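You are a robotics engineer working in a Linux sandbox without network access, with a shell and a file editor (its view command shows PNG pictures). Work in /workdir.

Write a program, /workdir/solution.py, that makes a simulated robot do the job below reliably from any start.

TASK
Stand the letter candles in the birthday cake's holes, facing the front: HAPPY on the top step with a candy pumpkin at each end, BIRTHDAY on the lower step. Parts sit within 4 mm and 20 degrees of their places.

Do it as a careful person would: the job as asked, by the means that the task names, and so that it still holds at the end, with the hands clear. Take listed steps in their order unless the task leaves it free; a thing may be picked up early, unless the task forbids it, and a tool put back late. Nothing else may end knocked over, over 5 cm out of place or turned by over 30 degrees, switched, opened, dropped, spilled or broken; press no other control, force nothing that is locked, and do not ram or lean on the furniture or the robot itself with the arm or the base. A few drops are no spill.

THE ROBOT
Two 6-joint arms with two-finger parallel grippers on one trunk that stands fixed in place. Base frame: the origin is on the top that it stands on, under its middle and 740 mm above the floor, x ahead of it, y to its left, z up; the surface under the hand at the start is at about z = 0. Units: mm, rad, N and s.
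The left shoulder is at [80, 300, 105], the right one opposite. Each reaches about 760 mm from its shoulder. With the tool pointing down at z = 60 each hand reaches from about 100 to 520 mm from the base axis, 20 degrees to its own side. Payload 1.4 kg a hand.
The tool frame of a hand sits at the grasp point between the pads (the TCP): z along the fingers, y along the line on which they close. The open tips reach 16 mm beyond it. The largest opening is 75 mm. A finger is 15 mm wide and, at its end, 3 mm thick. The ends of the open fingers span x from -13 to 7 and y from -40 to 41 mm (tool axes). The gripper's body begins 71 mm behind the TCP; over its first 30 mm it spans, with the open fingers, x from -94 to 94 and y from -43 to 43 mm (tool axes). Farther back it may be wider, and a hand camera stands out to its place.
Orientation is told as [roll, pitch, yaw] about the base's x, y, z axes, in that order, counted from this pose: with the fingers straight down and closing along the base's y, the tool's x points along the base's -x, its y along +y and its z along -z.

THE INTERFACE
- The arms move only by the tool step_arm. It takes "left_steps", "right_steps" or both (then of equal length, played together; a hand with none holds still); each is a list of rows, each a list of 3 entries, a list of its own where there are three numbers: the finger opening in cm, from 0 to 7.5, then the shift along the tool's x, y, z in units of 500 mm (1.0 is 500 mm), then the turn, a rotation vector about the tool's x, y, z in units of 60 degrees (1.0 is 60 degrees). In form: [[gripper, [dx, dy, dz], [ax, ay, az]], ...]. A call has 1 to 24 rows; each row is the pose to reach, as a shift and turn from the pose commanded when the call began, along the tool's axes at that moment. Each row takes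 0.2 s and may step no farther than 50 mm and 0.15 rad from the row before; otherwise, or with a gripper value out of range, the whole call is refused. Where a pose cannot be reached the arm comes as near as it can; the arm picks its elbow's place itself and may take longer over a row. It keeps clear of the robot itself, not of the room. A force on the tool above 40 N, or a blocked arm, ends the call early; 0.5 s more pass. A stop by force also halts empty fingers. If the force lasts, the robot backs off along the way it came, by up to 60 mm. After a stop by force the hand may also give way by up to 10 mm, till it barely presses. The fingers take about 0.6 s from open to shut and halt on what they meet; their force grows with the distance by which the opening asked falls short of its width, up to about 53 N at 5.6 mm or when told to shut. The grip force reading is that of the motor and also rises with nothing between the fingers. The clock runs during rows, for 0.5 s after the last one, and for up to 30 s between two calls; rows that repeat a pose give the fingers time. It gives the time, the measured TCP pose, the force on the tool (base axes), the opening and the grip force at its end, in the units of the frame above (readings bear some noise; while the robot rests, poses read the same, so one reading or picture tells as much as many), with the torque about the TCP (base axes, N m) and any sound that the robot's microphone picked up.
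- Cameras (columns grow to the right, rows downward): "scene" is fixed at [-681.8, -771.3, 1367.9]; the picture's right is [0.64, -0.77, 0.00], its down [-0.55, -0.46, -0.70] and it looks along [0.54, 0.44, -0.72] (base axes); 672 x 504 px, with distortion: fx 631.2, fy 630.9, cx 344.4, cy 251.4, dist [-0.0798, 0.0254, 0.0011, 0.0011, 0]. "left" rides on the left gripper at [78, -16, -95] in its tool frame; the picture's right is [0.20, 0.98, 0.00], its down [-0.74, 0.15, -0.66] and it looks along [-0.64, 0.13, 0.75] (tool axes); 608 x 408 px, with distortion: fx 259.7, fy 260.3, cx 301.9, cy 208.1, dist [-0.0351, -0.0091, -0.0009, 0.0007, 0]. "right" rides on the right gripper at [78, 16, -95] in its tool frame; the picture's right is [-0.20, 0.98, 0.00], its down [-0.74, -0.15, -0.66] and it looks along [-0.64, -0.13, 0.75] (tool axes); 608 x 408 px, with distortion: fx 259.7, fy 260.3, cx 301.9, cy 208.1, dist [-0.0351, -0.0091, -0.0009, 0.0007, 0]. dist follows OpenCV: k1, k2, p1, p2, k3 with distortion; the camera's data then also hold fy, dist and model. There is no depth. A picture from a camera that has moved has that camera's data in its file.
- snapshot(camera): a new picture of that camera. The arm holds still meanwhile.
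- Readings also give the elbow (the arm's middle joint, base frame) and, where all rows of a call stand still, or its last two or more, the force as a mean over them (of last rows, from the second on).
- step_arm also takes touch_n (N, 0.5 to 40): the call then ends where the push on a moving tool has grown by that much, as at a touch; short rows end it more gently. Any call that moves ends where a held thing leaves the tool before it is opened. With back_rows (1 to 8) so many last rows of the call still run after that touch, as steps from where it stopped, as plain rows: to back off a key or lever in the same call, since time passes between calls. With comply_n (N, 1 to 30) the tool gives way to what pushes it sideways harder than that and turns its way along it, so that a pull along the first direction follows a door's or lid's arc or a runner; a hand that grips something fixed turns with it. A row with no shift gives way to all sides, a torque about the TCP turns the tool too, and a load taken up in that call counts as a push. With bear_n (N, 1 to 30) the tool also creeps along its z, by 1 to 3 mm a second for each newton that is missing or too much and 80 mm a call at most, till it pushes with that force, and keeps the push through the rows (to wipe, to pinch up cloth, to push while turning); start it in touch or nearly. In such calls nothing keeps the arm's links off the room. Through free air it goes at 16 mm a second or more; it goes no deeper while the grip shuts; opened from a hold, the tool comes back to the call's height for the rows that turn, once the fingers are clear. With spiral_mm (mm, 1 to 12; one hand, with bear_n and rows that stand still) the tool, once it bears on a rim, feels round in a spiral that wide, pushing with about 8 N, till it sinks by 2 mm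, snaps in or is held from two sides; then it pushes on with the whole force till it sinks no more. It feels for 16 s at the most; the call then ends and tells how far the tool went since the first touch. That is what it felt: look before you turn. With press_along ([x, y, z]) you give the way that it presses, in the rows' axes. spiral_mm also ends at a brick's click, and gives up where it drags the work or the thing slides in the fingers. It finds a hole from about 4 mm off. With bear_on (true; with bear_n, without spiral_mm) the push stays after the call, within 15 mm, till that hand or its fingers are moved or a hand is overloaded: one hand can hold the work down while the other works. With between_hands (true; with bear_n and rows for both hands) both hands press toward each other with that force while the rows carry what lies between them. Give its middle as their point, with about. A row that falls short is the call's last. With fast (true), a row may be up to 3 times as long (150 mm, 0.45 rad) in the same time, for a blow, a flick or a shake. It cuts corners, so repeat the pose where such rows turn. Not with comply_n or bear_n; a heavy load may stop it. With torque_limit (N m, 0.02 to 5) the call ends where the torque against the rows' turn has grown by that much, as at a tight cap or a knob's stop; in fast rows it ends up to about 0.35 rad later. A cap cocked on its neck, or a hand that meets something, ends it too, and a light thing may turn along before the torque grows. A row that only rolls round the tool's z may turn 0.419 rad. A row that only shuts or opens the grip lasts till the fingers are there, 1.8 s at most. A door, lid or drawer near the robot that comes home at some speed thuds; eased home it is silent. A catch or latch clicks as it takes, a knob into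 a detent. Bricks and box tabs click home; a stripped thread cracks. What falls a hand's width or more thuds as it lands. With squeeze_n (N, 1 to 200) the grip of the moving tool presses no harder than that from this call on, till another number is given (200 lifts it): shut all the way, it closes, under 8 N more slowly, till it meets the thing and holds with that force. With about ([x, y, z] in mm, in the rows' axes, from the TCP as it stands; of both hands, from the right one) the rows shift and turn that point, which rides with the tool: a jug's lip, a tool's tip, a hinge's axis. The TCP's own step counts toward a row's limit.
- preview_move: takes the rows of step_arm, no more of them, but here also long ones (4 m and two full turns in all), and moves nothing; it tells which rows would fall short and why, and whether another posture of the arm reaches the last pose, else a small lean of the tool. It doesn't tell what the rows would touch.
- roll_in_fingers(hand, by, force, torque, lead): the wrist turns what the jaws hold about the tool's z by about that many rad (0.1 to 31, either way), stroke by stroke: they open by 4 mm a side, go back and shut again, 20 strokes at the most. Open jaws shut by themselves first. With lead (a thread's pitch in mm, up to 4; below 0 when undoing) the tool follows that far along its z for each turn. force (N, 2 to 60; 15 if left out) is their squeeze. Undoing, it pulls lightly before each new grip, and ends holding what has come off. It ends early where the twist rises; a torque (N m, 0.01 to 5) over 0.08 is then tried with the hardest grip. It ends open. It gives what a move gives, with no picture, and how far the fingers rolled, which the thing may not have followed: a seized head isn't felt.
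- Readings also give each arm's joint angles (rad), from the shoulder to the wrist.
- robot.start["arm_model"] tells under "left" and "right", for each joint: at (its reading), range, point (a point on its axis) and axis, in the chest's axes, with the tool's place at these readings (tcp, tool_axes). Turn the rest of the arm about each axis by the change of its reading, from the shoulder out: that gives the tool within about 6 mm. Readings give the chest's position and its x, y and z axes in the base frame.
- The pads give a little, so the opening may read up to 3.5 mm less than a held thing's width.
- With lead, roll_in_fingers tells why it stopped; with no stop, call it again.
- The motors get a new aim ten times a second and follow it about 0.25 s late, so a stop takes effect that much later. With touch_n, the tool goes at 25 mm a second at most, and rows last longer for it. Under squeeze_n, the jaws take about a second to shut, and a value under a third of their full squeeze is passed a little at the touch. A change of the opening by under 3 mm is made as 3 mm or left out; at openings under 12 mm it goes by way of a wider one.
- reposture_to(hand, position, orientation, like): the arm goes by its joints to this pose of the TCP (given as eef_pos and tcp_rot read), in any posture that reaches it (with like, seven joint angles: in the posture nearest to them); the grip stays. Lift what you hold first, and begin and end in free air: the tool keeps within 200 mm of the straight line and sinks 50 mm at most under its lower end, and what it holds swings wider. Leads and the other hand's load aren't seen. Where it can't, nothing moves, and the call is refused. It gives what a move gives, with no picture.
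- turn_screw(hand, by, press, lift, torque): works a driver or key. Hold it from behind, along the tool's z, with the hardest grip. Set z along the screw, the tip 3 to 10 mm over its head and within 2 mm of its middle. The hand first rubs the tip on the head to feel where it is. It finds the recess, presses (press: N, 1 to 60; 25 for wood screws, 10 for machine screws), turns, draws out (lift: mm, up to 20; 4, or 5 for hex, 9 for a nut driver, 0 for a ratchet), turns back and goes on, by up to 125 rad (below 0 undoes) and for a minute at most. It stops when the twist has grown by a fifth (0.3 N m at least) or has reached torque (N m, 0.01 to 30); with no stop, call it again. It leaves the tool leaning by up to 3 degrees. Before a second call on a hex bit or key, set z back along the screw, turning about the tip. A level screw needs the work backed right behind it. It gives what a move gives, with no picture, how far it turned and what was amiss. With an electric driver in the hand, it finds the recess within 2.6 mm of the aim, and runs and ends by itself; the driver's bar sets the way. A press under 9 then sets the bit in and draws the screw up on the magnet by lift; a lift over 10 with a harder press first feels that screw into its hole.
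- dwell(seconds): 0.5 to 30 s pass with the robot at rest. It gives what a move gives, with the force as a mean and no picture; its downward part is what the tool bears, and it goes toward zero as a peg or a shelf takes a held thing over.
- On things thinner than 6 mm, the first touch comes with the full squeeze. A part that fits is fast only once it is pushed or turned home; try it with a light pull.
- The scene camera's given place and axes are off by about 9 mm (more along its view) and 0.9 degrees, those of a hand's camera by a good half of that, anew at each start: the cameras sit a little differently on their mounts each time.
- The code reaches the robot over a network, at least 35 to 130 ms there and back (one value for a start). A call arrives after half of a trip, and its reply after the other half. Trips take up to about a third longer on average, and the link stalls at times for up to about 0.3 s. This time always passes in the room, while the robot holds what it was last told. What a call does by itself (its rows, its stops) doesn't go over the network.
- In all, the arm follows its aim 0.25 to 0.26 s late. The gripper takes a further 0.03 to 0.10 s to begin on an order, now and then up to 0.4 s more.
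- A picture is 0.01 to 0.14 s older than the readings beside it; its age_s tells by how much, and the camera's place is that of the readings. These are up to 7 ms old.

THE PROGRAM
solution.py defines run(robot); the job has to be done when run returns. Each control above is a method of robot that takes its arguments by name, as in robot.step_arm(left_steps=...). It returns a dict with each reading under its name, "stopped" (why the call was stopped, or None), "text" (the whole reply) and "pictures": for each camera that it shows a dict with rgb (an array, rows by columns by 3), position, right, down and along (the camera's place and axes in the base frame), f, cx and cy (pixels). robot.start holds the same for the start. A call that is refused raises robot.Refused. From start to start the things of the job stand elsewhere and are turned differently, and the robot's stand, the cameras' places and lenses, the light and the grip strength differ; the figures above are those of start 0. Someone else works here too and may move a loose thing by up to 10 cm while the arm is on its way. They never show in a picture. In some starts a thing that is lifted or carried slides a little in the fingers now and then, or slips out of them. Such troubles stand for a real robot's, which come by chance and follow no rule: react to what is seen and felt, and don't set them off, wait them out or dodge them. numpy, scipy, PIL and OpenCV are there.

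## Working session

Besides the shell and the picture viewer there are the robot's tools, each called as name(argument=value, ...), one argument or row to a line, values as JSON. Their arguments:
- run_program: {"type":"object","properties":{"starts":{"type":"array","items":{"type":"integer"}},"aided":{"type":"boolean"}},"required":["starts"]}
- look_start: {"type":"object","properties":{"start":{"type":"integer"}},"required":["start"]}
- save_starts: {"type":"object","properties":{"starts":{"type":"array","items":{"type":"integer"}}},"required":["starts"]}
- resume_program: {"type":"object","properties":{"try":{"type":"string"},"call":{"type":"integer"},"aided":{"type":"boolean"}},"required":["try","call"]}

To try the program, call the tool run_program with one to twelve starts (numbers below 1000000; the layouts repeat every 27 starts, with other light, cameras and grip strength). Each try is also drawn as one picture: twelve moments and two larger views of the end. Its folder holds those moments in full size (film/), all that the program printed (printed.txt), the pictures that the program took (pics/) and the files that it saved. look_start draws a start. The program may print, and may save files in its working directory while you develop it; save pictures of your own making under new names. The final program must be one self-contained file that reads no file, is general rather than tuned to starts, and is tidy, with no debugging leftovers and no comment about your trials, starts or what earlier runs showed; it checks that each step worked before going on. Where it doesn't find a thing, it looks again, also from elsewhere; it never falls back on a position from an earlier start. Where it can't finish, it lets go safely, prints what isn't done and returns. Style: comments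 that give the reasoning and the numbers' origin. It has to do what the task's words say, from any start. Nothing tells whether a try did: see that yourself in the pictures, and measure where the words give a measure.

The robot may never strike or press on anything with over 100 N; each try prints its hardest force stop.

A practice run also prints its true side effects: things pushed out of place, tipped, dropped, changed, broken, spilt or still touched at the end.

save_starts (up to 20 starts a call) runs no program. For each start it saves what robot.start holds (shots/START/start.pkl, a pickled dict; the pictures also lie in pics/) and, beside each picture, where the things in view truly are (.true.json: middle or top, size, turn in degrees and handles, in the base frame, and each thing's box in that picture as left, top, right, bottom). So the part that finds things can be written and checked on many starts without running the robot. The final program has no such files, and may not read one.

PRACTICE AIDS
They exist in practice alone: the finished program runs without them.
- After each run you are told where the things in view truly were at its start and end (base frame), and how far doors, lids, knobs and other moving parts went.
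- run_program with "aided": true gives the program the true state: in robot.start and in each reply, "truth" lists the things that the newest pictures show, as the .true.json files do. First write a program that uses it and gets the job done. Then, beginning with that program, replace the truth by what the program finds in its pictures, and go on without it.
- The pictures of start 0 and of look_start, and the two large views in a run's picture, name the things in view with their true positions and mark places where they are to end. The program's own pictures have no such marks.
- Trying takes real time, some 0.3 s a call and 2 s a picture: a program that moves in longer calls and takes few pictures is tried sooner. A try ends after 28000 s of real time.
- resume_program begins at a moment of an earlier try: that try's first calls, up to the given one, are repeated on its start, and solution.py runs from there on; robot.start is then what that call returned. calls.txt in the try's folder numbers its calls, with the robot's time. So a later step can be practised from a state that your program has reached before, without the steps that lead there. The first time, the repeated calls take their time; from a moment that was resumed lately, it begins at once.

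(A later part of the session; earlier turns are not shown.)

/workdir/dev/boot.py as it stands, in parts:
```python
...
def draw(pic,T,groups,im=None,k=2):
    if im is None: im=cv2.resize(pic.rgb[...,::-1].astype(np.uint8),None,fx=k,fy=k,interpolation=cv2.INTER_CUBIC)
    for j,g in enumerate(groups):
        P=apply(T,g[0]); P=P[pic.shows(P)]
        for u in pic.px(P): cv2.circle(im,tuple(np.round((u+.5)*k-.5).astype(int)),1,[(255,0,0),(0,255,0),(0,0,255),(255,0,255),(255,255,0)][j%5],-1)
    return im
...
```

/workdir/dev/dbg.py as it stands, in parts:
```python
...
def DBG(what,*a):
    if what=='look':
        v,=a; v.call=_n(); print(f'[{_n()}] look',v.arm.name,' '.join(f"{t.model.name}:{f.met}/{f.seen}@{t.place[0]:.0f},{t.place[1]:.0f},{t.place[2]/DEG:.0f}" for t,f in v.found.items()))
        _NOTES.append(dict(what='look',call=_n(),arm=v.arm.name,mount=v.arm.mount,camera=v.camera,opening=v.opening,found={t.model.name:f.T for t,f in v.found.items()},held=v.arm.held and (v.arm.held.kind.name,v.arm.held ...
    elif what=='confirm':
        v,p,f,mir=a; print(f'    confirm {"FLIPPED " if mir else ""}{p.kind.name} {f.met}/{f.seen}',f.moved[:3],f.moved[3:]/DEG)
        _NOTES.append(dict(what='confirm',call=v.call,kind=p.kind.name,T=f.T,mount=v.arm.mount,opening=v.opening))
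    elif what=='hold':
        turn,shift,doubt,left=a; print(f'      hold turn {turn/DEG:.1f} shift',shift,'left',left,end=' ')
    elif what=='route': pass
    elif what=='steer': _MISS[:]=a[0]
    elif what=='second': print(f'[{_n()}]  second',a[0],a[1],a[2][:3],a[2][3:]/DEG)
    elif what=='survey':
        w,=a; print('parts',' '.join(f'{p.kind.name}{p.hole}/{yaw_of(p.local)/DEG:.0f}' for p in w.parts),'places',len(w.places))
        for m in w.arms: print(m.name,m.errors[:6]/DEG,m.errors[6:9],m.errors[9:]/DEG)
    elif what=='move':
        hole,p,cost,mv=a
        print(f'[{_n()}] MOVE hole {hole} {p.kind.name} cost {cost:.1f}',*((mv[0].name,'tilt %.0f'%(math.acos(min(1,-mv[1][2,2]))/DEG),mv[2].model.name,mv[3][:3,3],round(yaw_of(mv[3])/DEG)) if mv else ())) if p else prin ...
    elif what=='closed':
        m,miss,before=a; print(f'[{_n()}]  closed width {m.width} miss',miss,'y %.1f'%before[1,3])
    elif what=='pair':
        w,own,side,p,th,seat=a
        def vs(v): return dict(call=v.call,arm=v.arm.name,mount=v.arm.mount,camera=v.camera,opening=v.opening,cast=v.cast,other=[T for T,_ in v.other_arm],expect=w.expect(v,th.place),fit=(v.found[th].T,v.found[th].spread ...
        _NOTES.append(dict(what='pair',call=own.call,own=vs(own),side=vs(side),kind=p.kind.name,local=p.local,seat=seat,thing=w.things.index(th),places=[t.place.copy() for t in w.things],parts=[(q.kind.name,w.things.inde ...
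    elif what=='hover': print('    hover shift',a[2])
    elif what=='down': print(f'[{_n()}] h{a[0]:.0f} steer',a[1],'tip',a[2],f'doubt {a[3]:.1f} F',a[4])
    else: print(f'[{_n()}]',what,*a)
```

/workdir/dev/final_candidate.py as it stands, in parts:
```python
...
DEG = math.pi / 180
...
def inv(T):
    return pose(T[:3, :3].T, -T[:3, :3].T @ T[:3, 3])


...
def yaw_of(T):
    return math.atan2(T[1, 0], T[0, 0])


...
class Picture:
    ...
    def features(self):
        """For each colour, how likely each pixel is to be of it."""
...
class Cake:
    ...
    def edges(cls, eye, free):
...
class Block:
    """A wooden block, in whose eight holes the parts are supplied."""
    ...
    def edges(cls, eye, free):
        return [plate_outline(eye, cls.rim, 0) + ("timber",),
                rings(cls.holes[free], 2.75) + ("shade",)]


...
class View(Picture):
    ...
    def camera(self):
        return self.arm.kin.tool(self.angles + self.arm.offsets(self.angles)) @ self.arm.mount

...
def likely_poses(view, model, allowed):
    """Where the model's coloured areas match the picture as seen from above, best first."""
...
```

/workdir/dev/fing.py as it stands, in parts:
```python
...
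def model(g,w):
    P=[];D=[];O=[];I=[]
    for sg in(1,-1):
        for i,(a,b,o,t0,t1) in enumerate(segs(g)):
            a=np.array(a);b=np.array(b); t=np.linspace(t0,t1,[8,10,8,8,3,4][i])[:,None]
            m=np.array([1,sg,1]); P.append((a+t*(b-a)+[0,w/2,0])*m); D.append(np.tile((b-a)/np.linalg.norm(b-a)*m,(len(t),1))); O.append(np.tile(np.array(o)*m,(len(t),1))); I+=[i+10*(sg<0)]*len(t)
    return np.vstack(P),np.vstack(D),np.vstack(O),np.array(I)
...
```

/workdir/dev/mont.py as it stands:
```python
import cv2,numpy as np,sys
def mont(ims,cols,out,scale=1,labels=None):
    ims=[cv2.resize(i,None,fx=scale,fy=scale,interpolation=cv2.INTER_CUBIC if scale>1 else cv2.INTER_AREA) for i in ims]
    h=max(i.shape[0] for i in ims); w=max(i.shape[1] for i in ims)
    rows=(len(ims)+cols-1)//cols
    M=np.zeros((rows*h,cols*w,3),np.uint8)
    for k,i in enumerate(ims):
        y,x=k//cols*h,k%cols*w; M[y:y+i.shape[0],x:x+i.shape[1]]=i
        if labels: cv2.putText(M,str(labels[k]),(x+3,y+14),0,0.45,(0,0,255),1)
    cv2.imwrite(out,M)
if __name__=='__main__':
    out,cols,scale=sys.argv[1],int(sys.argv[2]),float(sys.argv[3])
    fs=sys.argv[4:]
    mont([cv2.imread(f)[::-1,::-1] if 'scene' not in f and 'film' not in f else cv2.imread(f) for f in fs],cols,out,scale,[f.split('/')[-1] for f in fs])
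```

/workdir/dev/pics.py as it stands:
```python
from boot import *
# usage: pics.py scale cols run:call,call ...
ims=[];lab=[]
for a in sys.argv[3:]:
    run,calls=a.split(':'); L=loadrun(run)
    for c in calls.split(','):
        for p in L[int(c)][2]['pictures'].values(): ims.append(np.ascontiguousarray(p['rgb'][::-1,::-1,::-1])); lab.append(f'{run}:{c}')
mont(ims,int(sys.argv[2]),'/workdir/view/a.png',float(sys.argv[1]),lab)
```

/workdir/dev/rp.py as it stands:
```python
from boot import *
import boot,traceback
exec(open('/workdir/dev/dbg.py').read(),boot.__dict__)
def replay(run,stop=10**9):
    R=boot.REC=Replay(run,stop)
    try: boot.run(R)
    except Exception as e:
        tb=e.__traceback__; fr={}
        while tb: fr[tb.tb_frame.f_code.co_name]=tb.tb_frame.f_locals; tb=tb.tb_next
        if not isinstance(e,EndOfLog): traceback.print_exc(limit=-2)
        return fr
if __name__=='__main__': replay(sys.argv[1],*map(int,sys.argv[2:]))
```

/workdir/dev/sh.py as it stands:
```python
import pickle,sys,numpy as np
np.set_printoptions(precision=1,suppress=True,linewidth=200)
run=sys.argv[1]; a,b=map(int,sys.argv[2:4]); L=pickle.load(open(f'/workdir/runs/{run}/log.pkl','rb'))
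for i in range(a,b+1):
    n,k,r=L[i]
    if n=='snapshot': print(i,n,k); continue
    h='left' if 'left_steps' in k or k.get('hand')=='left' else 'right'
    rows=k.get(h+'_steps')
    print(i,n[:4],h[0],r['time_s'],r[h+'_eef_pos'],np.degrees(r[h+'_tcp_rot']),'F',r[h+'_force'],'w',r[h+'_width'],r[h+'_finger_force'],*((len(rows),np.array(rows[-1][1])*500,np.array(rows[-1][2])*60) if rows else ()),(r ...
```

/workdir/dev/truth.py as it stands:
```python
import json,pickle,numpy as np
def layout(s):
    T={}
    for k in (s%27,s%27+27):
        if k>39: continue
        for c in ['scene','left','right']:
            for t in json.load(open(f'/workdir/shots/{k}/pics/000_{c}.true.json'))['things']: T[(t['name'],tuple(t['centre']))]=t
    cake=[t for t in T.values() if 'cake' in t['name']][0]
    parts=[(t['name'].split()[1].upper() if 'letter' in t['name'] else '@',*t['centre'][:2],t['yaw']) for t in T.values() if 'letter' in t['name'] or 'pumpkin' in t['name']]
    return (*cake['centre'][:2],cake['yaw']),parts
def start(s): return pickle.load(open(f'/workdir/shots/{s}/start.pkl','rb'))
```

View /workdir/view/a.png

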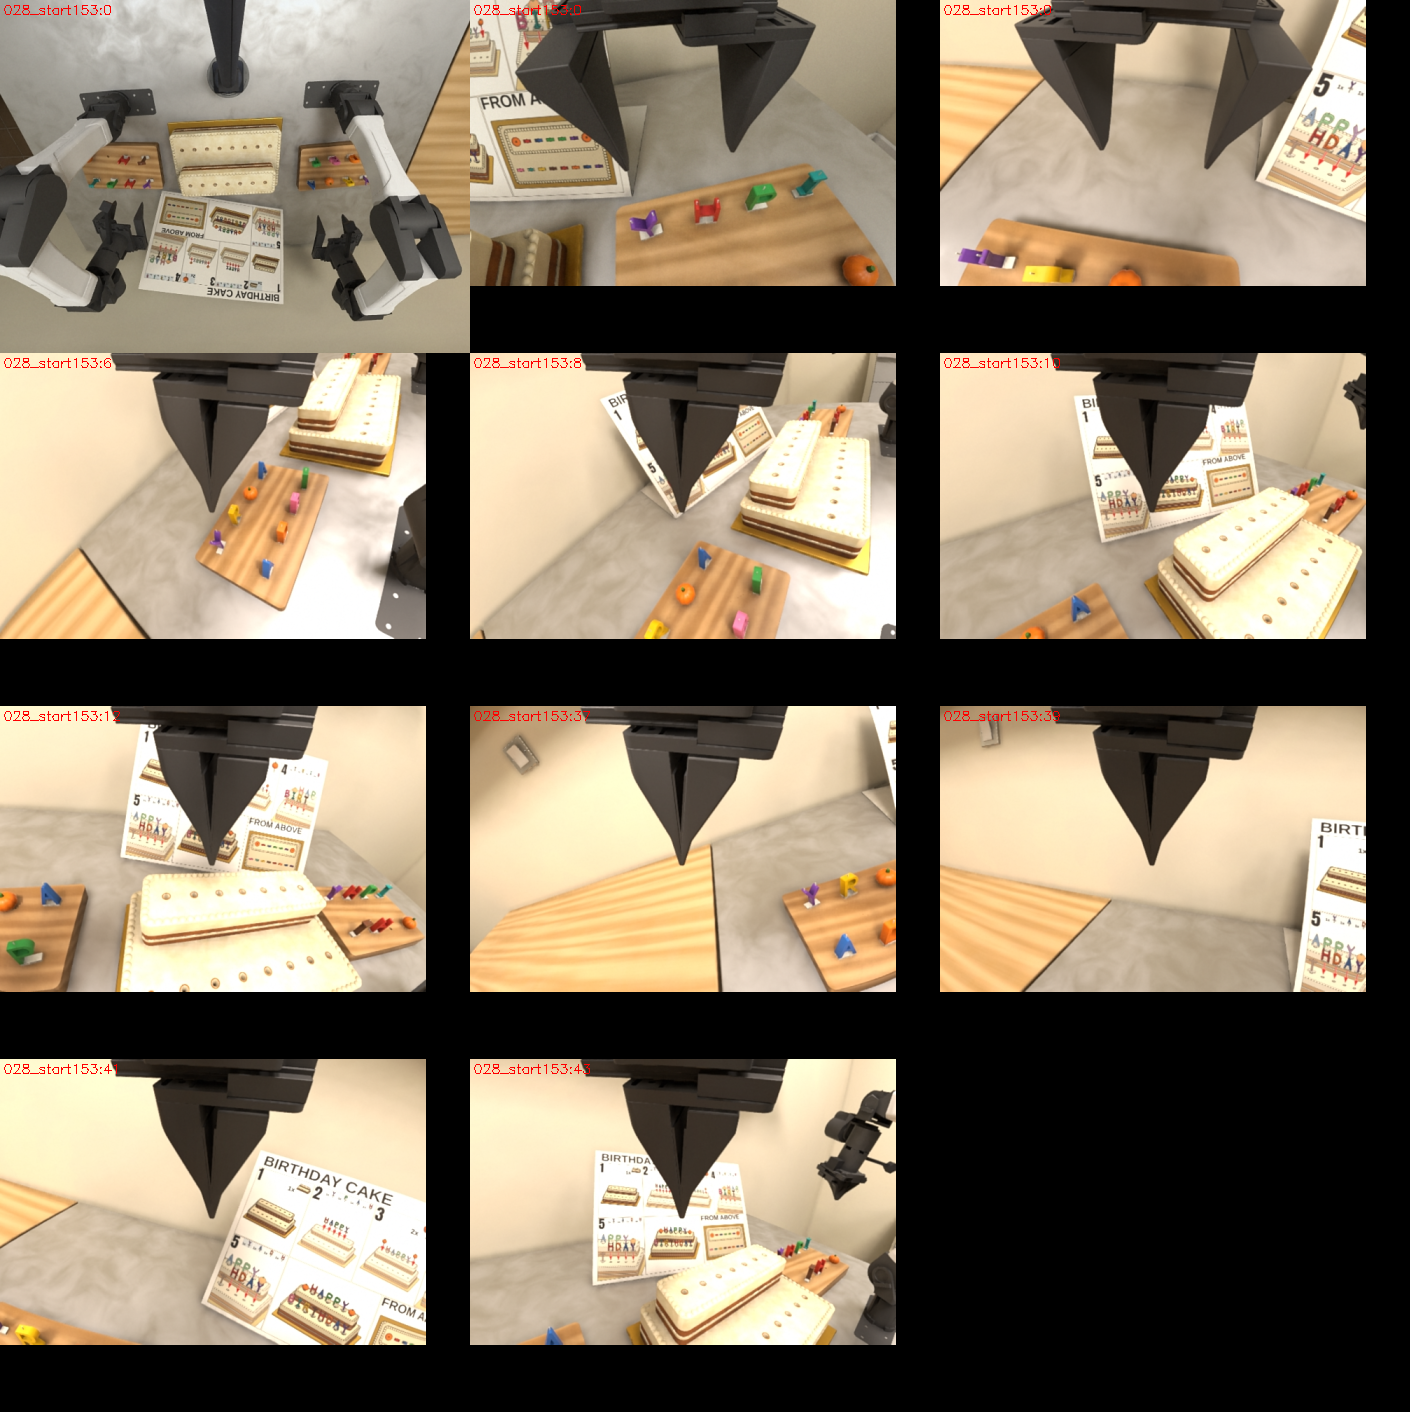

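```bash
cd /workdir/dev; cat > t153.py <<'EOF'
from rp import *
import boot
orig=boot.beyond_doubt
def bd(fit):
    r=orig(fit); print('   bd',fit.met,fit.seen,round(fit.share,2),np.sqrt(np.diag(fit.spread)[:3]),r); return r
boot.beyond_doubt=bd
osearch=boot.search
def se(world,view,thing,allowed):
    g=boot.likely_poses(view,thing.model,allowed)
    print('  search',thing.model.name,[(np.round((view.camera@T)[:2,3]),round(yaw_of(view.camera@T)/DEG)) for T in g])
    return osearch(world,view,thing,allowed)
boot.search=se
fr=replay(sys.argv[1],int(sys.argv[2]))
EOF
python t153.py 028_start153 45; cat ../src/30_picture.py
```

```text
  search cake [(array([493., 566.]), -140), (array([535., 559.]), 60), (array([549., 601.]), 0), (array([549., 314.]), -180)]
   bd 2 115 0.02 [4.7 1.6 1.9] False
  search block [(array([507., 608.]), 0), (array([570., 608.]), 0), (array([528., 573.]), 80), (array([542., 657.]), 80)]
   bd 41 50 0.82 [1.7 1.9 1.8] False
  search cake [(array([ 381., -232.]), 100), (array([ 367., -176.]), 90), (array([ 437., -239.]), 130), (array([ 423., -190.]), 180)]
   bd 9 84 0.11 [1.  0.9 0.7] False
  search block [(array([ 269., -351.]), 100), (array([ 213., -407.]), 0), (array([ 276., -407.]), 0)]
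   bd 56 56 1.0 [0.5 0.3 0.4] True
[6] look left 
  search cake [(array([234.,  -1.]), 90), (array([234.,  -1.]), -90), (array([178.,  48.]), 0), (array([178.,  48.]), 180)]
   bd 128 152 0.84 [0.8 0.3 0.4] True
  search block [(array([283., 328.]), 90)]
   bd 47 86 0.55 [0.3 0.4 0.7] False
[8] look left cake:155/180@215,-12,-89
  search block [(array([276., 314.]), 90), (array([276., 272.]), 90), (array([297., 265.]), 30), (array([234., 272.]), 0)]
   bd 49 49 1.0 [0.4 0.6 0.8] False
[10] look left cake:157/160@217,-12,-89
  search block [(array([318., 195.]), 50), (array([290., 202.]), 100), (array([283., 244.]), 90), (array([381., 216.]), 140)]
   bd 9 21 0.43 [5. 3. 4.] False
  search block [(array([ 234., -351.]), 80)]
   bd 47 54 0.87 [3.3 0.4 1. ] False
[12] look left cake:133/150@215,-12,-89
  search block [(array([297., 279.]), 10), (array([269., 258.]), 30), (array([276., 216.]), 90), (array([276., 265.]), 90)]
   bd 9 15 0.6 [5.  3.4 3.7] False
  search cake [(array([192., -29.]), -90), (array([192., -29.]), 100), (array([248., -71.]), -170), (array([143., -85.]), 180)]
   bd 171 177 0.97 [0.6 0.1 0.3] True
[15] look right cake:171/177@220,-9,-88 block:89/100@248,-325,88
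  search block [(array([262., 384.]), 90), (array([227., 398.]), 60), (array([367., 496.]), 10), (array([150., 370.]), 100)]
   bd 35 35 1.0 [4.8 0.8 2.6] False
[17] look right cake:176/180@220,-9,-88
  search block [(array([262., 384.]), 90), (array([227., 398.]), 60), (array([325., 622.]), 0), (array([367., 629.]), 0)]
   bd 45 51 0.88 [4.7 0.4 1.9] False
[19] look right cake:146/146@220,-9,-88
  search block [(array([262., 377.]), 90), (array([241., 377.]), 100), (array([479., 629.]), 170), (array([381., 629.]), 170)]
   bd 54 61 0.89 [3.  0.4 1.1] False
[21] look right cake:141/142@220,-9,-88
  search block [(array([262., 356.]), 100), (array([374., 622.]), 170), (array([472., 629.]), 10), (array([283., 314.]), 20)]
   bd 64 65 0.98 [1.5 0.5 0.9] False
[23] look right block:69/69@246,-329,88
[25] look right cake:125/156@220,-9,-88
[27] look right block:85/87@247,-329,88 cake:150/157@220,-9,-88
[29] look right cake:208/234@220,-8,-88
[33] look left block:61/68@248,-329,88
[35] look left cake:119/159@221,-8,-88
parts I0/177 P1/176 H2/171 Y3/-170 pumpkin4/60 H6/170 T7/-174 places 2
left [ 1.2 -0.5  0.3  1.7  0.4 -1.2] [-1.2 -2.3  0.1] [-0.   0.6 -0.   0.6  0.5  1.3]
right [ 0.5  0.2 -0.3 -0.7  1.6 -3.4] [-1.4 -2.8 -0.1] [-0.6 -0.5  0.5 -0.1  0.1  1.1]
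[37] look left 
  search block [(array([283., 391.]), 150), (array([262., 370.]), 100)]
   bd 13 37 0.35 [1.9 1.1 1.8] False
[39] look left 
  search block [(array([416., 629.]), 10), (array([458., 629.]), 170), (array([500., 608.]), 0), (array([374., 608.]), 0)]
   bd 57 77 0.74 [0.9 1.3 1.4] False
[41] look left 
  search block [(array([542., 615.]), 170), (array([542., 622.]), 50), (array([563., 573.]), 100), (array([556., 608.]), 100)]
   bd 26 46 0.57 [5.  4.1 2.5] False
[43] look left cake:119/137@221,-8,-88
  search block [(array([ 220., -498.]), 80), (array([ 276., -498.]), 110), (array([486., -92.]), 70), (array([451., -85.]), 50)]
   bd 23 71 0.32 [3.2 5.5 3.6] False


# --------------------------------------------------------------------------------------
# Pictures, and fitting the pose of a known shape to their edges
# --------------------------------------------------------------------------------------

# Colours as log(red/green), log(blue/green) and log(green), the first two counted from
# the gripper's grey: their middle and their scatter, measured on the things themselves.
COLOURS = {
    "grey": ((0.00, 0.02, 5.1), (0.06, 0.06, 0.45)),
    "dark": ((0.00, 0.00, 3.6), (0.08, 0.08, 0.45)),
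    "cream": ((0.02, -0.14, 5.3), (0.06, 0.06, 0.30)),
    "wood": ((0.21, -0.33, 4.85), (0.07, 0.07, 0.33)),
    "stripe": ((0.42, -0.50, 4.0), (0.08, 0.10, 0.30)),
    "gold": ((0.24, -0.82, 4.75), (0.09, 0.16, 0.35)),
    "orange": ((0.61, -1.05, 4.6), (0.12, 0.25, 0.38)),
    "yellow": ((0.25, -1.60, 4.9), (0.10, 0.40, 0.35)),
    "brown": ((0.36, -0.28, 4.15), (0.08, 0.09, 0.33)),
    "red": ((1.00, -0.22, 3.9), (0.20, 0.13, 0.38)),
    "pink": ((0.62, 0.31, 4.45), (0.13, 0.10, 0.38)),
    "purple": ((0.44, 0.67, 4.1), (0.12, 0.16, 0.38)),
    "blue": ((-0.38, 0.46, 4.4), (0.15, 0.12, 0.38)),
    "teal": ((-0.80, -0.02, 4.65), (0.25, 0.12, 0.38)),
    "green": ((-0.66, -0.61, 4.55), (0.22, 0.14, 0.42)),
}


def chroma(rgb):
    """Colours in the form of COLOURS; the ratios stay the same in light and shade."""
    light = np.log(rgb + 8)  # the 8 keeps the grain of dark pixels from swinging the ratios
    return np.stack([light[..., 0] - light[..., 1], light[..., 2] - light[..., 1], light[..., 1]], -1)


class Picture:
    """A camera's picture with its lens model. Points are given in the camera's frame."""
    def __init__(self, data):
        self.rgb = np.asarray(data["rgb"], np.float32)
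        self.size = np.array(self.rgb.shape[1::-1])
        self.focal = np.array([data["f"], data["fy"]])
        self.centre = np.array([data["cx"], data["cy"]])
        self.dist = np.array(data["dist"], float)
        u, _, vt = np.linalg.svd(np.array([data["right"], data["down"], data["along"]]).T)
        self.read = pose(u @ vt, data["position"])  # where the robot takes the camera to be
        # The colour cast shows on the gripper's grey body, in the middle of the picture's lower edge.
        self.cast = np.median(chroma(self.rgb[-70:, 200:-200]), axis=(0, 1))[:2]

    @property
    @functools.lru_cache(maxsize=4)  # they take 18 MB, and at most four pictures are compared at a time
    def features(self):
        """For each colour, how likely each pixel is to be of it."""
        colour = chroma(cv2.GaussianBlur(self.rgb, (0, 0), 0.6))
        colour[..., :2] -= self.cast
        odds = {}
        for name, (middle, scatter) in COLOURS.items():
            off = cv2.transform(colour, np.c_[np.eye(3), -np.array(middle)] / np.array(scatter)[:, None])
            odds[name] = (1 + cv2.transform(off * off, np.ones((1, 3))) / 4) ** -3
        total = sum(odds.values())
        features = {name: value / total for name, value in odds.items()}
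        features["brown"] += features["stripe"]  # the T, in its shades, spans both
        features["timber"] = features["wood"] + features["brown"]  # wood, lit or shaded
        features["shade"] = -0.8 * colour[..., 2]
        features["ring"] = 0.8 * (colour[..., 0] - colour[..., 1] - colour[..., 2])
        return features

    def grain(self):
        """The direction of any edge, light to dark or dark to light, as the cosine and sine of twice
        its normal's angle. It fades off the edge's middle, and at steps as low as the noise (0.02)."""
        dy, dx = np.gradient(chroma(cv2.GaussianBlur(self.rgb, (0, 0), 0.7)) * np.float32((2, 2, 1)), axis=(0, 1))
        xx, yy, xy = ((a * b).sum(axis=-1) for a, b in ((dx, dx), (dy, dy), (dx, dy)))
        return np.dstack([xx - yy, 2 * xy]) / (ndimage.maximum_filter(xx + yy, 3)[..., None] + 0.02 ** 2)

    def normals(self, T, P, along, outward):
        """Of edge points: their pixels, their motion, and the way across each edge, outward."""
        uv, J = self.motion(T, P)
        across = np.einsum("nij,nj->ni", J[..., :3], along)[:, ::-1] * (1, -1)
        sense = np.sign(np.einsum("ni,nij,nj->n", across, J[..., :3], outward))
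        return uv, J, across * (sense / (np.linalg.norm(across, axis=1) + 1e-9))[:, None]

    def px(self, P):
        """Pixels of points given in the camera's frame."""
        xy = P[..., :2] / np.maximum(P[..., 2:], 1e-3)
        x, y = xy[..., 0], xy[..., 1]
        r = np.minimum(x * x + y * y, 3.0)  # the lens model folds back beyond the picture's corners
        k1, k2, p1, p2, k3 = self.dist
        gain = 1 + r * (k1 + r * (k2 + r * k3))
        bent = np.stack([x * gain + 2 * p1 * x * y + p2 * (r + 2 * x * x),
                         y * gain + 2 * p2 * x * y + p1 * (r + 2 * y * y)], -1)
        return bent * self.focal + self.centre

    def rays(self, uv):
        xy = (np.asarray(uv, float) - self.centre) / self.focal
        for _ in range(8):
            xy = xy + (uv - self.px(np.c_[xy, np.ones(len(xy))])) / self.focal
        return np.c_[xy, np.ones(len(xy))]

    def shows(self, P, margin=4):
        uv = self.px(P)
        return (P[..., 2] > 20) & np.all((uv > margin) & (uv < self.size - margin), axis=-1)

    def motion(self, T, P):
        """How the pixels of a thing's points P move with a small motion of the thing."""
        uv = self.px(apply(T, P))
        shifts = np.stack([self.px(apply(T, P + 0.01 * e)) - uv for e in np.eye(3)], -1) / 0.01
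        return uv, np.concatenate([shifts, np.cross(P[:, None], shifts)], -1)


def sample(image, uv):
    """The image at a table of pixels (rows x columns x 2)."""
    return cv2.remap(image, uv.astype(np.float32), None, cv2.INTER_LINEAR, borderMode=cv2.BORDER_REPLICATE)


def find_edges(picture, uv, across, feature, reach):
    """Looks from each pixel uv up to reach pixels along and against across for the place
    where the feature falls. Gives how far off that place is, and the height of the fall."""
    s = np.arange(-reach - 3, reach + 3.01, 0.5)
    line = uv[:, None] + s[:, None] * across[:, None]
    beside = across[:, None, ::-1] * (1, -1)
    colours, value = (sum(sample(image, line + k * beside) for k in (-1, 0, 1)) / 3
                      for image in (picture.rgb, picture.features[feature]))
    fall = -5 * ndimage.gaussian_filter1d(value, 2, axis=1, order=1)
    fall[:, :5] = fall[:, -5:] = -1
    i, k = np.arange(len(uv)), (fall * np.exp(-0.4 * (s / reach) ** 2)).argmax(axis=1)
    height = fall[i, k]
    # A feature is not linear in the light, so it would shift a blurred edge. The exact
    # place is the steepest point of the mix between the colours on the two sides.
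    contrast = colours[i, np.maximum(k - 5, 0)] - colours[i, np.minimum(k + 5, len(s) - 1)]
    fall = -ndimage.gaussian_filter1d(np.einsum("nsc,nc->ns", colours, contrast), 1.4, axis=1, order=1)
    near = np.abs(np.arange(len(s)) - k[:, None]) <= 3
    k = np.where(near, fall, -np.inf).argmax(axis=1).clip(1, len(s) - 2)
    before, top, after = fall[i, k - 1], fall[i, k], fall[i, k + 1]
    return s[k] + 0.25 * np.clip((before - after) / (before - 2 * top + after - 1e-9), -2, 2), height


class Fit:
    """The pose T of a thing in the camera's frame, from a guess with the covariance spread.

    edges(T) lists what shows at the pose T, in the thing's frame, as groups of: points on
    edges, their directions, the way out of the thing, and a feature that falls that way.
    info and pull are what the picture alone says: its cost is x'(info)x - 2(pull)'x for a
    small motion x of T. seen counts the edge points in view, met those found in place."""

    def __init__(self, picture, guess, spread, edges):
        self.T, self.info, self.pull = guess, np.zeros((6, 6)), np.zeros(6)
        self.seen = self.met = 0
        self.prior, self.moved = np.linalg.inv(spread), np.zeros(6)
        reach, last_rounds = None, 2
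        while last_rounds:
            groups = self.in_view(picture, edges)
            if not groups:
                self.seen = self.met = 0
                return
            J = np.concatenate([group[0] for group in groups])
            if reach is None:
                reach = np.clip(2.5 * np.sqrt(np.percentile(np.sum(J @ spread * J, axis=1), 80)), 3, 26)
            found = [find_edges(picture, *group[1:], reach) for group in groups]
            offset, height = (np.concatenate(column) for column in zip(*found))
            self.improve(guess, J, offset, np.clip(height / 0.2 - 0.5, 0, 1), reach / 5)
            last_rounds -= reach == 3
            reach = max(3, 0.6 * reach)

    def in_view(self, picture, edges):
        groups = []
        for P, along, outward, feature in edges(self.T):
            keep = picture.shows(apply(self.T, P))
            if keep.any():
                uv, J, across = picture.normals(self.T, P[keep], along[keep], outward[keep])
                groups.append((np.einsum("ni,nij->nj", across, J), uv, across, feature))
        return groups

    def improve(self, guess, J, offset, sure, tolerance):
        """A robust least-squares step; the tolerance (pixels) narrows as it goes."""
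        step = np.zeros(6)
        for slack in (4, 2, 1.5, 1, 1):
            weight = sure / (1 + ((offset - J @ step) / (slack * tolerance)) ** 2) ** 2 / tolerance ** 2
            self.info = J.T @ (J * weight[:, None])
            step = np.linalg.solve(self.info + self.prior, J.T @ (weight * offset) - self.prior @ self.moved)
        self.T = self.T @ nudge(step)
        self.moved = six(inv(guess) @ self.T)
        self.left = offset - J @ step
        self.pull = J.T @ (weight * self.left)
        self.hits = (sure > 0.3) & (np.abs(self.left) < 0.8)
        self.seen, self.met = len(offset), int(self.hits.sum())

    @property
    def share(self):
        return self.met / max(self.seen, 1)

    @property
    def merit(self):
        return 2 * self.met - self.seen

    @property
    def spread(self):
        return np.linalg.inv(self.info + self.prior)
```

```bash
cd /workdir/dev; cat > t153b.py <<'EOF'
from rp import *
import boot
fits=[]
oft=boot.fit_thing
def ft(world,view,thing,guess,spread):
    f=oft(world,view,thing,guess,spread); fits.append((len(boot.REC.log)-1,view,thing,f)); return f
boot.fit_thing=ft
fr=replay('028_start153',9)
ims=[];lab=[]
for n,view,thing,f in fits:
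    if n==6 and thing.model is Block:
        W=view.camera@f.T
        print(n,f.met,f.seen,W[:3,3],yaw_of(W)/DEG,math.acos(W[2,2])/DEG)
        im=draw(view,f.T,Block.edges(inv(f.T)[:3,3],[]),k=3)
        ims.append(np.ascontiguousarray(im[::-1,::-1][400:1150,750:1500])); lab.append(f'{f.met}/{f.seen}'); v=view
t=v.features['timber']; ims.append(cv2.resize(np.dstack([t*255]*3).astype(np.uint8),None,fx=3,fy=3)[::-1,::-1][400:1150,750:1500].copy()); lab.append('timber')
mont(ims[-6:],3,'/workdir/view/a.png',0.7,lab[-6:])
print(v.cast)
EOF
python t153b.py
```

```text
[6] look left 
[8] look left cake:155/180@215,-12,-89
6 23 36 [ 235.6 -359.7   30.9] 88.80625457165806 2.4198624502421877
6 46 86 [274.9 324.  -18.2] 89.0659905438399 9.908498915229229
6 47 86 [275.  324.  -18.4] 89.0169339164807 10.208383839514562
6 31 86 [272.8 271.9 -10.1] 87.57374538017692 10.82524263623833
6 29 86 [275.9 363.5 -23.9] 89.09378083048348 10.673178548287762
[ 0.1 -0.1]
```

View /workdir/view/a.png

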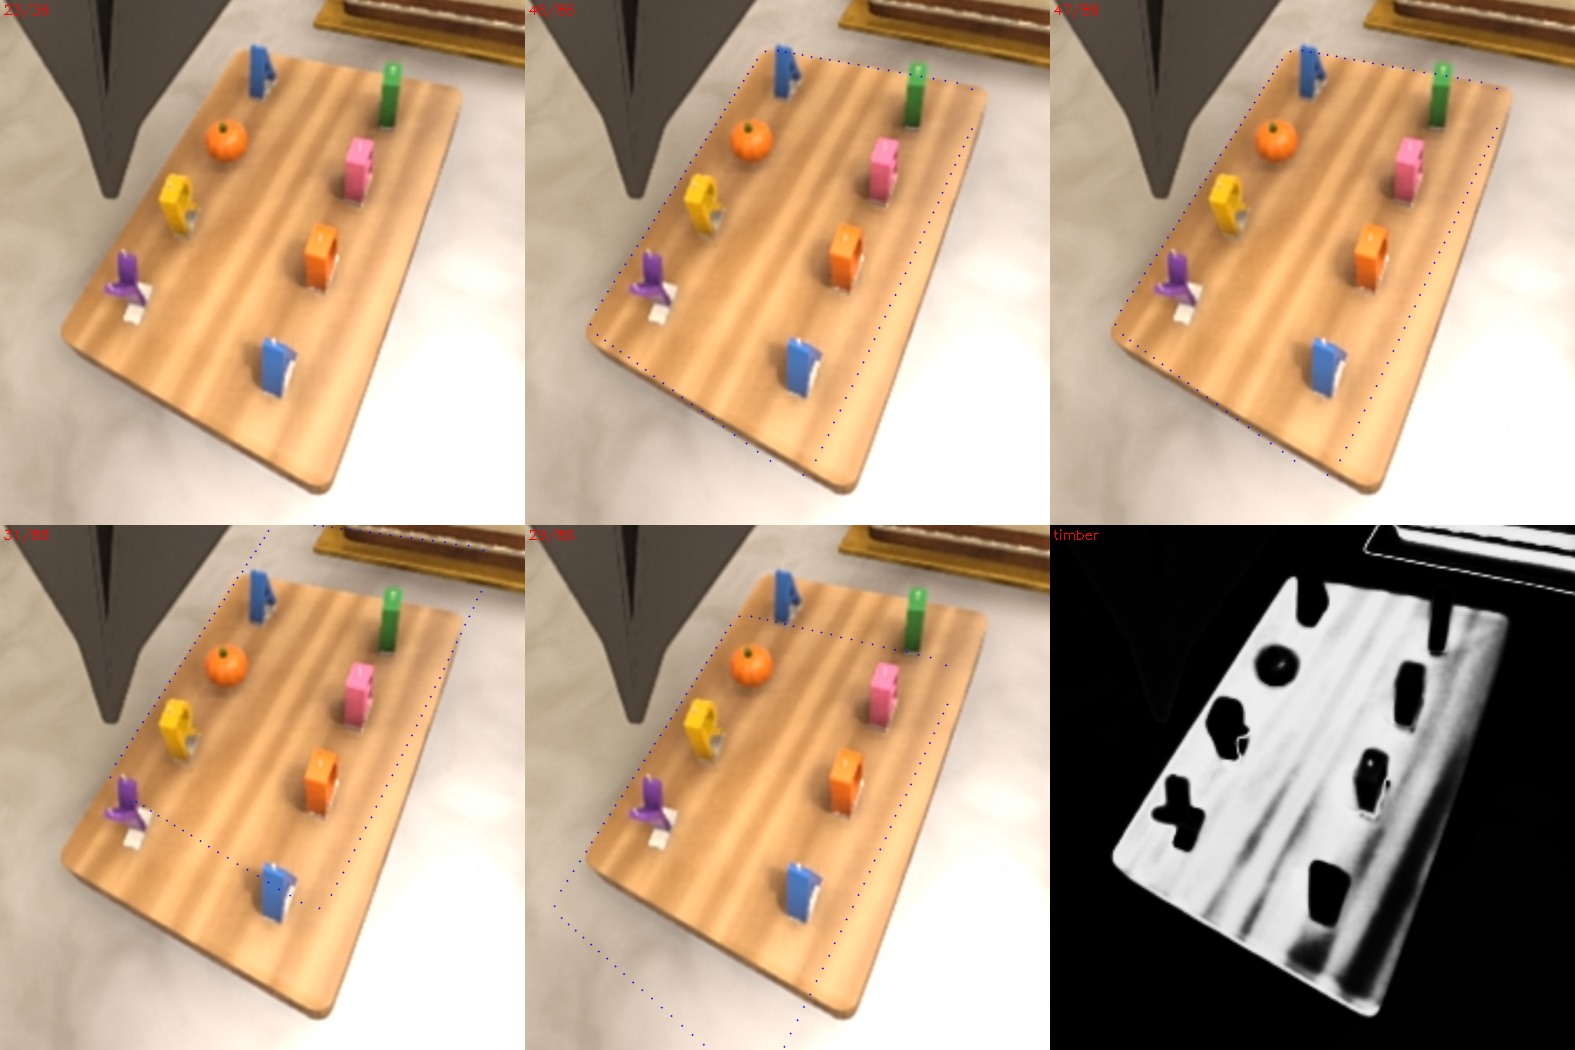

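```bash
cd /workdir/dev; python sh.py 028_start141 1318 1358; python pics.py 1.0 3 028_start141:1327,1328,1333,1334,1343,1344,1357,1364,1370
```

```text
1318 step l 1968.5 [330.0, -192.5, 133.2] [ -0.6 -36.8 -52.6] F [5.0, -11.8, 3.9] w 8.6 37.3 2 [-2.6 -0.6 -2.4] [ 0.1 -0.5 -0. ]  
1319 step l 1969.5 [331.8, -195.0, 138.7] [ -0.8 -37.7 -52.5] F [-3.9, 6.5, -4.0] w 8.6 36.8 2 [-1.5 -0.5 -0.8] [ 0.1 -0.2  0. ]  
1320 step l 1970.4 [329.5, -192.1, 133.3] [ -0.6 -36.8 -52.7] F [5.3, -11.3, 3.8] w 8.6 36.8 2 [ 2.1 -0.5  0.6] [0.1 0.2 0. ]  
1321 snapshot {'camera': 'left'}
1322 snapshot {'camera': 'right'}
1323 step l 1976.7 [327.1, -192.5, 116.8] [ -1.  -37.9 -52.7] F [4.7, -9.0, 2.5] w 8.6 36.8 3 [11.  -1.6 13.6] [ 0.3 -1.3  0. ]  
1324 step l 1977.7 [328.3, -194.6, 120.0] [ -1.1 -38.5 -52.6] F [-4.1, 7.7, -3.8] w 8.6 36.7 2 [-0.6  0.1  0.5] [ 0.  -0.2 -0. ]  
1325 step l 1978.6 [327.9, -194.6, 118.3] [ -1.1 -38.4 -52.6] F [2.9, -4.5, 3.0] w 8.6 36.7 2 [1.8 0.3 1. ] [-0.  0.  0.]  
1326 step l 1979.6 [327.4, -192.9, 113.7] [ -1.  -38.  -52.6] F [5.1, -11.4, 2.2] w 8.6 36.8 2 [1.  0.5 0.3] [-0. -0.  0.]  
1327 snapshot {'camera': 'left'}
1328 snapshot {'camera': 'right'}
1329 step l 1984.9 [328.7, -197.0, 121.8] [ -1.1 -38.8 -52.8] F [-5.4, 10.8, -4.3] w 8.6 36.7 2 [-1.4 -2.2 -0.8] [0.1 1.1 0.2]  
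1330 step l 1985.8 [326.6, -196.7, 120.8] [ -1.  -38.5 -53. ] F [-0.1, 0.9, 2.1] w 8.6 36.4 2 [ 3.8 -0.4  1.1] [-0.   0.6  0. ]  
1331 step l 1986.8 [327.1, -195.7, 117.1] [ -0.9 -37.8 -53. ] F [-0.8, -0.5, 2.0] w 8.6 36.8 2 [2.6 0.5 1.2] [-0.   0.5 -0. ]  
1332 step l 1987.8 [327.1, -195.1, 116.1] [ -1.  -37.6 -52.9] F [-0.4, -0.2, 1.2] w 8.6 37.3 2 [ 0.9 -0.1 -0.3] [ 0.   0.3 -0. ]  
1333 snapshot {'camera': 'left'}
1334 snapshot {'camera': 'right'}
1335 step l 1993.0 [326.0, -193.4, 108.0] [ -1. -37. -53.] F [5.5, -11.1, 2.2] w 8.6 35.9 2 [3.  0.8 2.8] [-0.  -0.6 -0.2]  
1336 step l 1994.0 [325.2, -193.7, 109.4] [ -1.  -37.2 -53.1] F [0.8, -1.8, -2.8] w 8.6 36.7 2 [-2.1  0.2 -1.6] [-0.1 -0.4 -0.1]  
1337 step l 1995.0 [326.5, -191.3, 111.2] [ -1.1 -37.3 -52.8] F [4.0, -11.1, 3.0] w 8.6 37.3 2 [-1.7  0.7 -0.9] [-0.1 -0.3 -0.1]  
1338 step l 1995.9 [326.4, -193.6, 113.7] [ -1.1 -37.8 -52.9] F [-3.3, 5.8, -3.4] w 8.6 36.8 2 [-1.6 -0.8  0.4] [-0.  -0.3 -0. ]  
1339 step l 1996.9 [325.8, -193.0, 108.5] [ -1.1 -37.5 -52.9] F [2.7, -6.0, 2.1] w 8.6 36.7 2 [2.7 0.2 4.1] [-0.1 -0.1 -0.1]  
1340 step l 1997.8 [326.5, -192.7, 108.1] [ -1.1 -37.5 -52.8] F [-2.9, 6.8, -3.9] w 8.6 36.9 2 [-0.7  0.2  0.7] [-0.1 -0.2 -0.1]  
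1341 step l 1998.8 [326.8, -194.0, 106.4] [ -1.2 -37.8 -52.8] F [3.1, -6.8, 2.8] w 8.6 36.3 2 [-0.7 -0.3  0.4] [-0.  -0.2 -0. ]  
1342 step l 1999.8 [326.8, -194.1, 106.7] [ -1.2 -37.9 -52.8] F [-1.0, 0.7, -2.5] w 8.6 37.0 2 [-0.7  0.1 -0.8] [-0.1 -0.1 -0. ]  
1343 snapshot {'camera': 'left'}
1344 snapshot {'camera': 'right'}
1345 step l 2005.7 [329.8, -197.1, 112.1] [ -1.3 -38.6 -52.5] F [-5.5, 9.9, -3.7] w 8.6 37.0 2 [0.2 0.9 1. ] [-0.2  0.6 -0.1]  
1346 step l 2006.7 [327.6, -196.5, 108.8] [ -1.2 -38.4 -52.7] F [1.2, -1.4, 1.9] w 8.6 36.7 2 [5.6 0.3 3.2] [-0.1  0.5  0. ]  
1347 step l 2007.8 [328.3, -195.9, 104.8] [ -1.2 -38.6 -52.6] F [-5.1, 9.9, -0.2] w 8.6 36.9 2 [4.3 1.1 3.5] [-0.1  0.4 -0. ]  
1348 step l 2008.8 [328.8, -195.6, 103.6] [ -1.2 -38.5 -52.6] F [-2.4, 4.3, 5.1] w 8.6 37.0 2 [3.7 0.5 2.8] [-0.1  0.5 -0. ]  
1349 step l 2009.7 [328.5, -196.0, 100.3] [ -1.2 -38.7 -52.6] F [-4.7, 7.6, 6.1] w 8.6 36.7 2 [4.2 0.2 3.5] [-0.1  0.5 -0. ]  
1350 step l 2010.9 [326.6, -191.9, 92.4] [ -0.8 -36.8 -52.8] F [-1.1, 2.6, 1.0] w 24.6 0.0 2 [0. 0. 0.] [0. 0. 0.]  
1351 step l 2011.9 [325.5, -189.2, 93.9] [ -0.6 -36.1 -52.9] F [-3.1, 5.9, -3.0] w 24.6 0.0 2 [-2.2  0.4 -5.6] [-0.1  0.5 -0. ]  
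1352 step l 2013.0 [327.4, -192.5, 111.6] [ -0.7 -36.6 -52.8] F [-4.0, 6.3, -2.4] w 24.6 0.1 3 [-11.6  -0.7 -11. ] [ 0.1 -0.5 -0.1]  
1353 step l 2014.2 [327.8, -194.3, 126.4] [ -0.8 -36.7 -52.9] F [2.6, -5.7, 3.1] w 24.6 0.0 3 [ -9.8  -0.4 -12.5] [ 0.1 -0.3 -0.1]  
1354 step l 2015.3 [326.7, -194.5, 149.7] [ -0.9 -37.2 -53. ] F [-5.0, 11.4, -5.0] w 24.6 0.1 3 [-11.6   0.  -17.2] [-0.  -0.2 -0.1]  
1355 step l 2016.7 [325.9, -189.1, 176.5] [ -1.3 -39.1 -52.4] F [-0.7, 3.2, -3.8] w 24.6 0.1 4 [-16.5   1.  -28.4] [ 0.3 -2.4 -0.3]  
1356 step l 2017.9 [325.2, -187.4, 195.3] [ -1.6 -40.6 -52.1] F [6.3, -9.4, 3.1] w 24.6 0.1 3 [-10.4  -0.4 -15.9] [ 0.3 -1.9 -0.2]  
1357 snapshot {'camera': 'right'}
1358 step r 2022.7 [249.2, -421.9, 213.5] [-17.6   1.4  66.1] F [-0.3, 0.1, 0.7] w 0.0 45.5 17 [-82.9 -69.5 -81.8] [ 14.1  -5.1 -65.2]  
```

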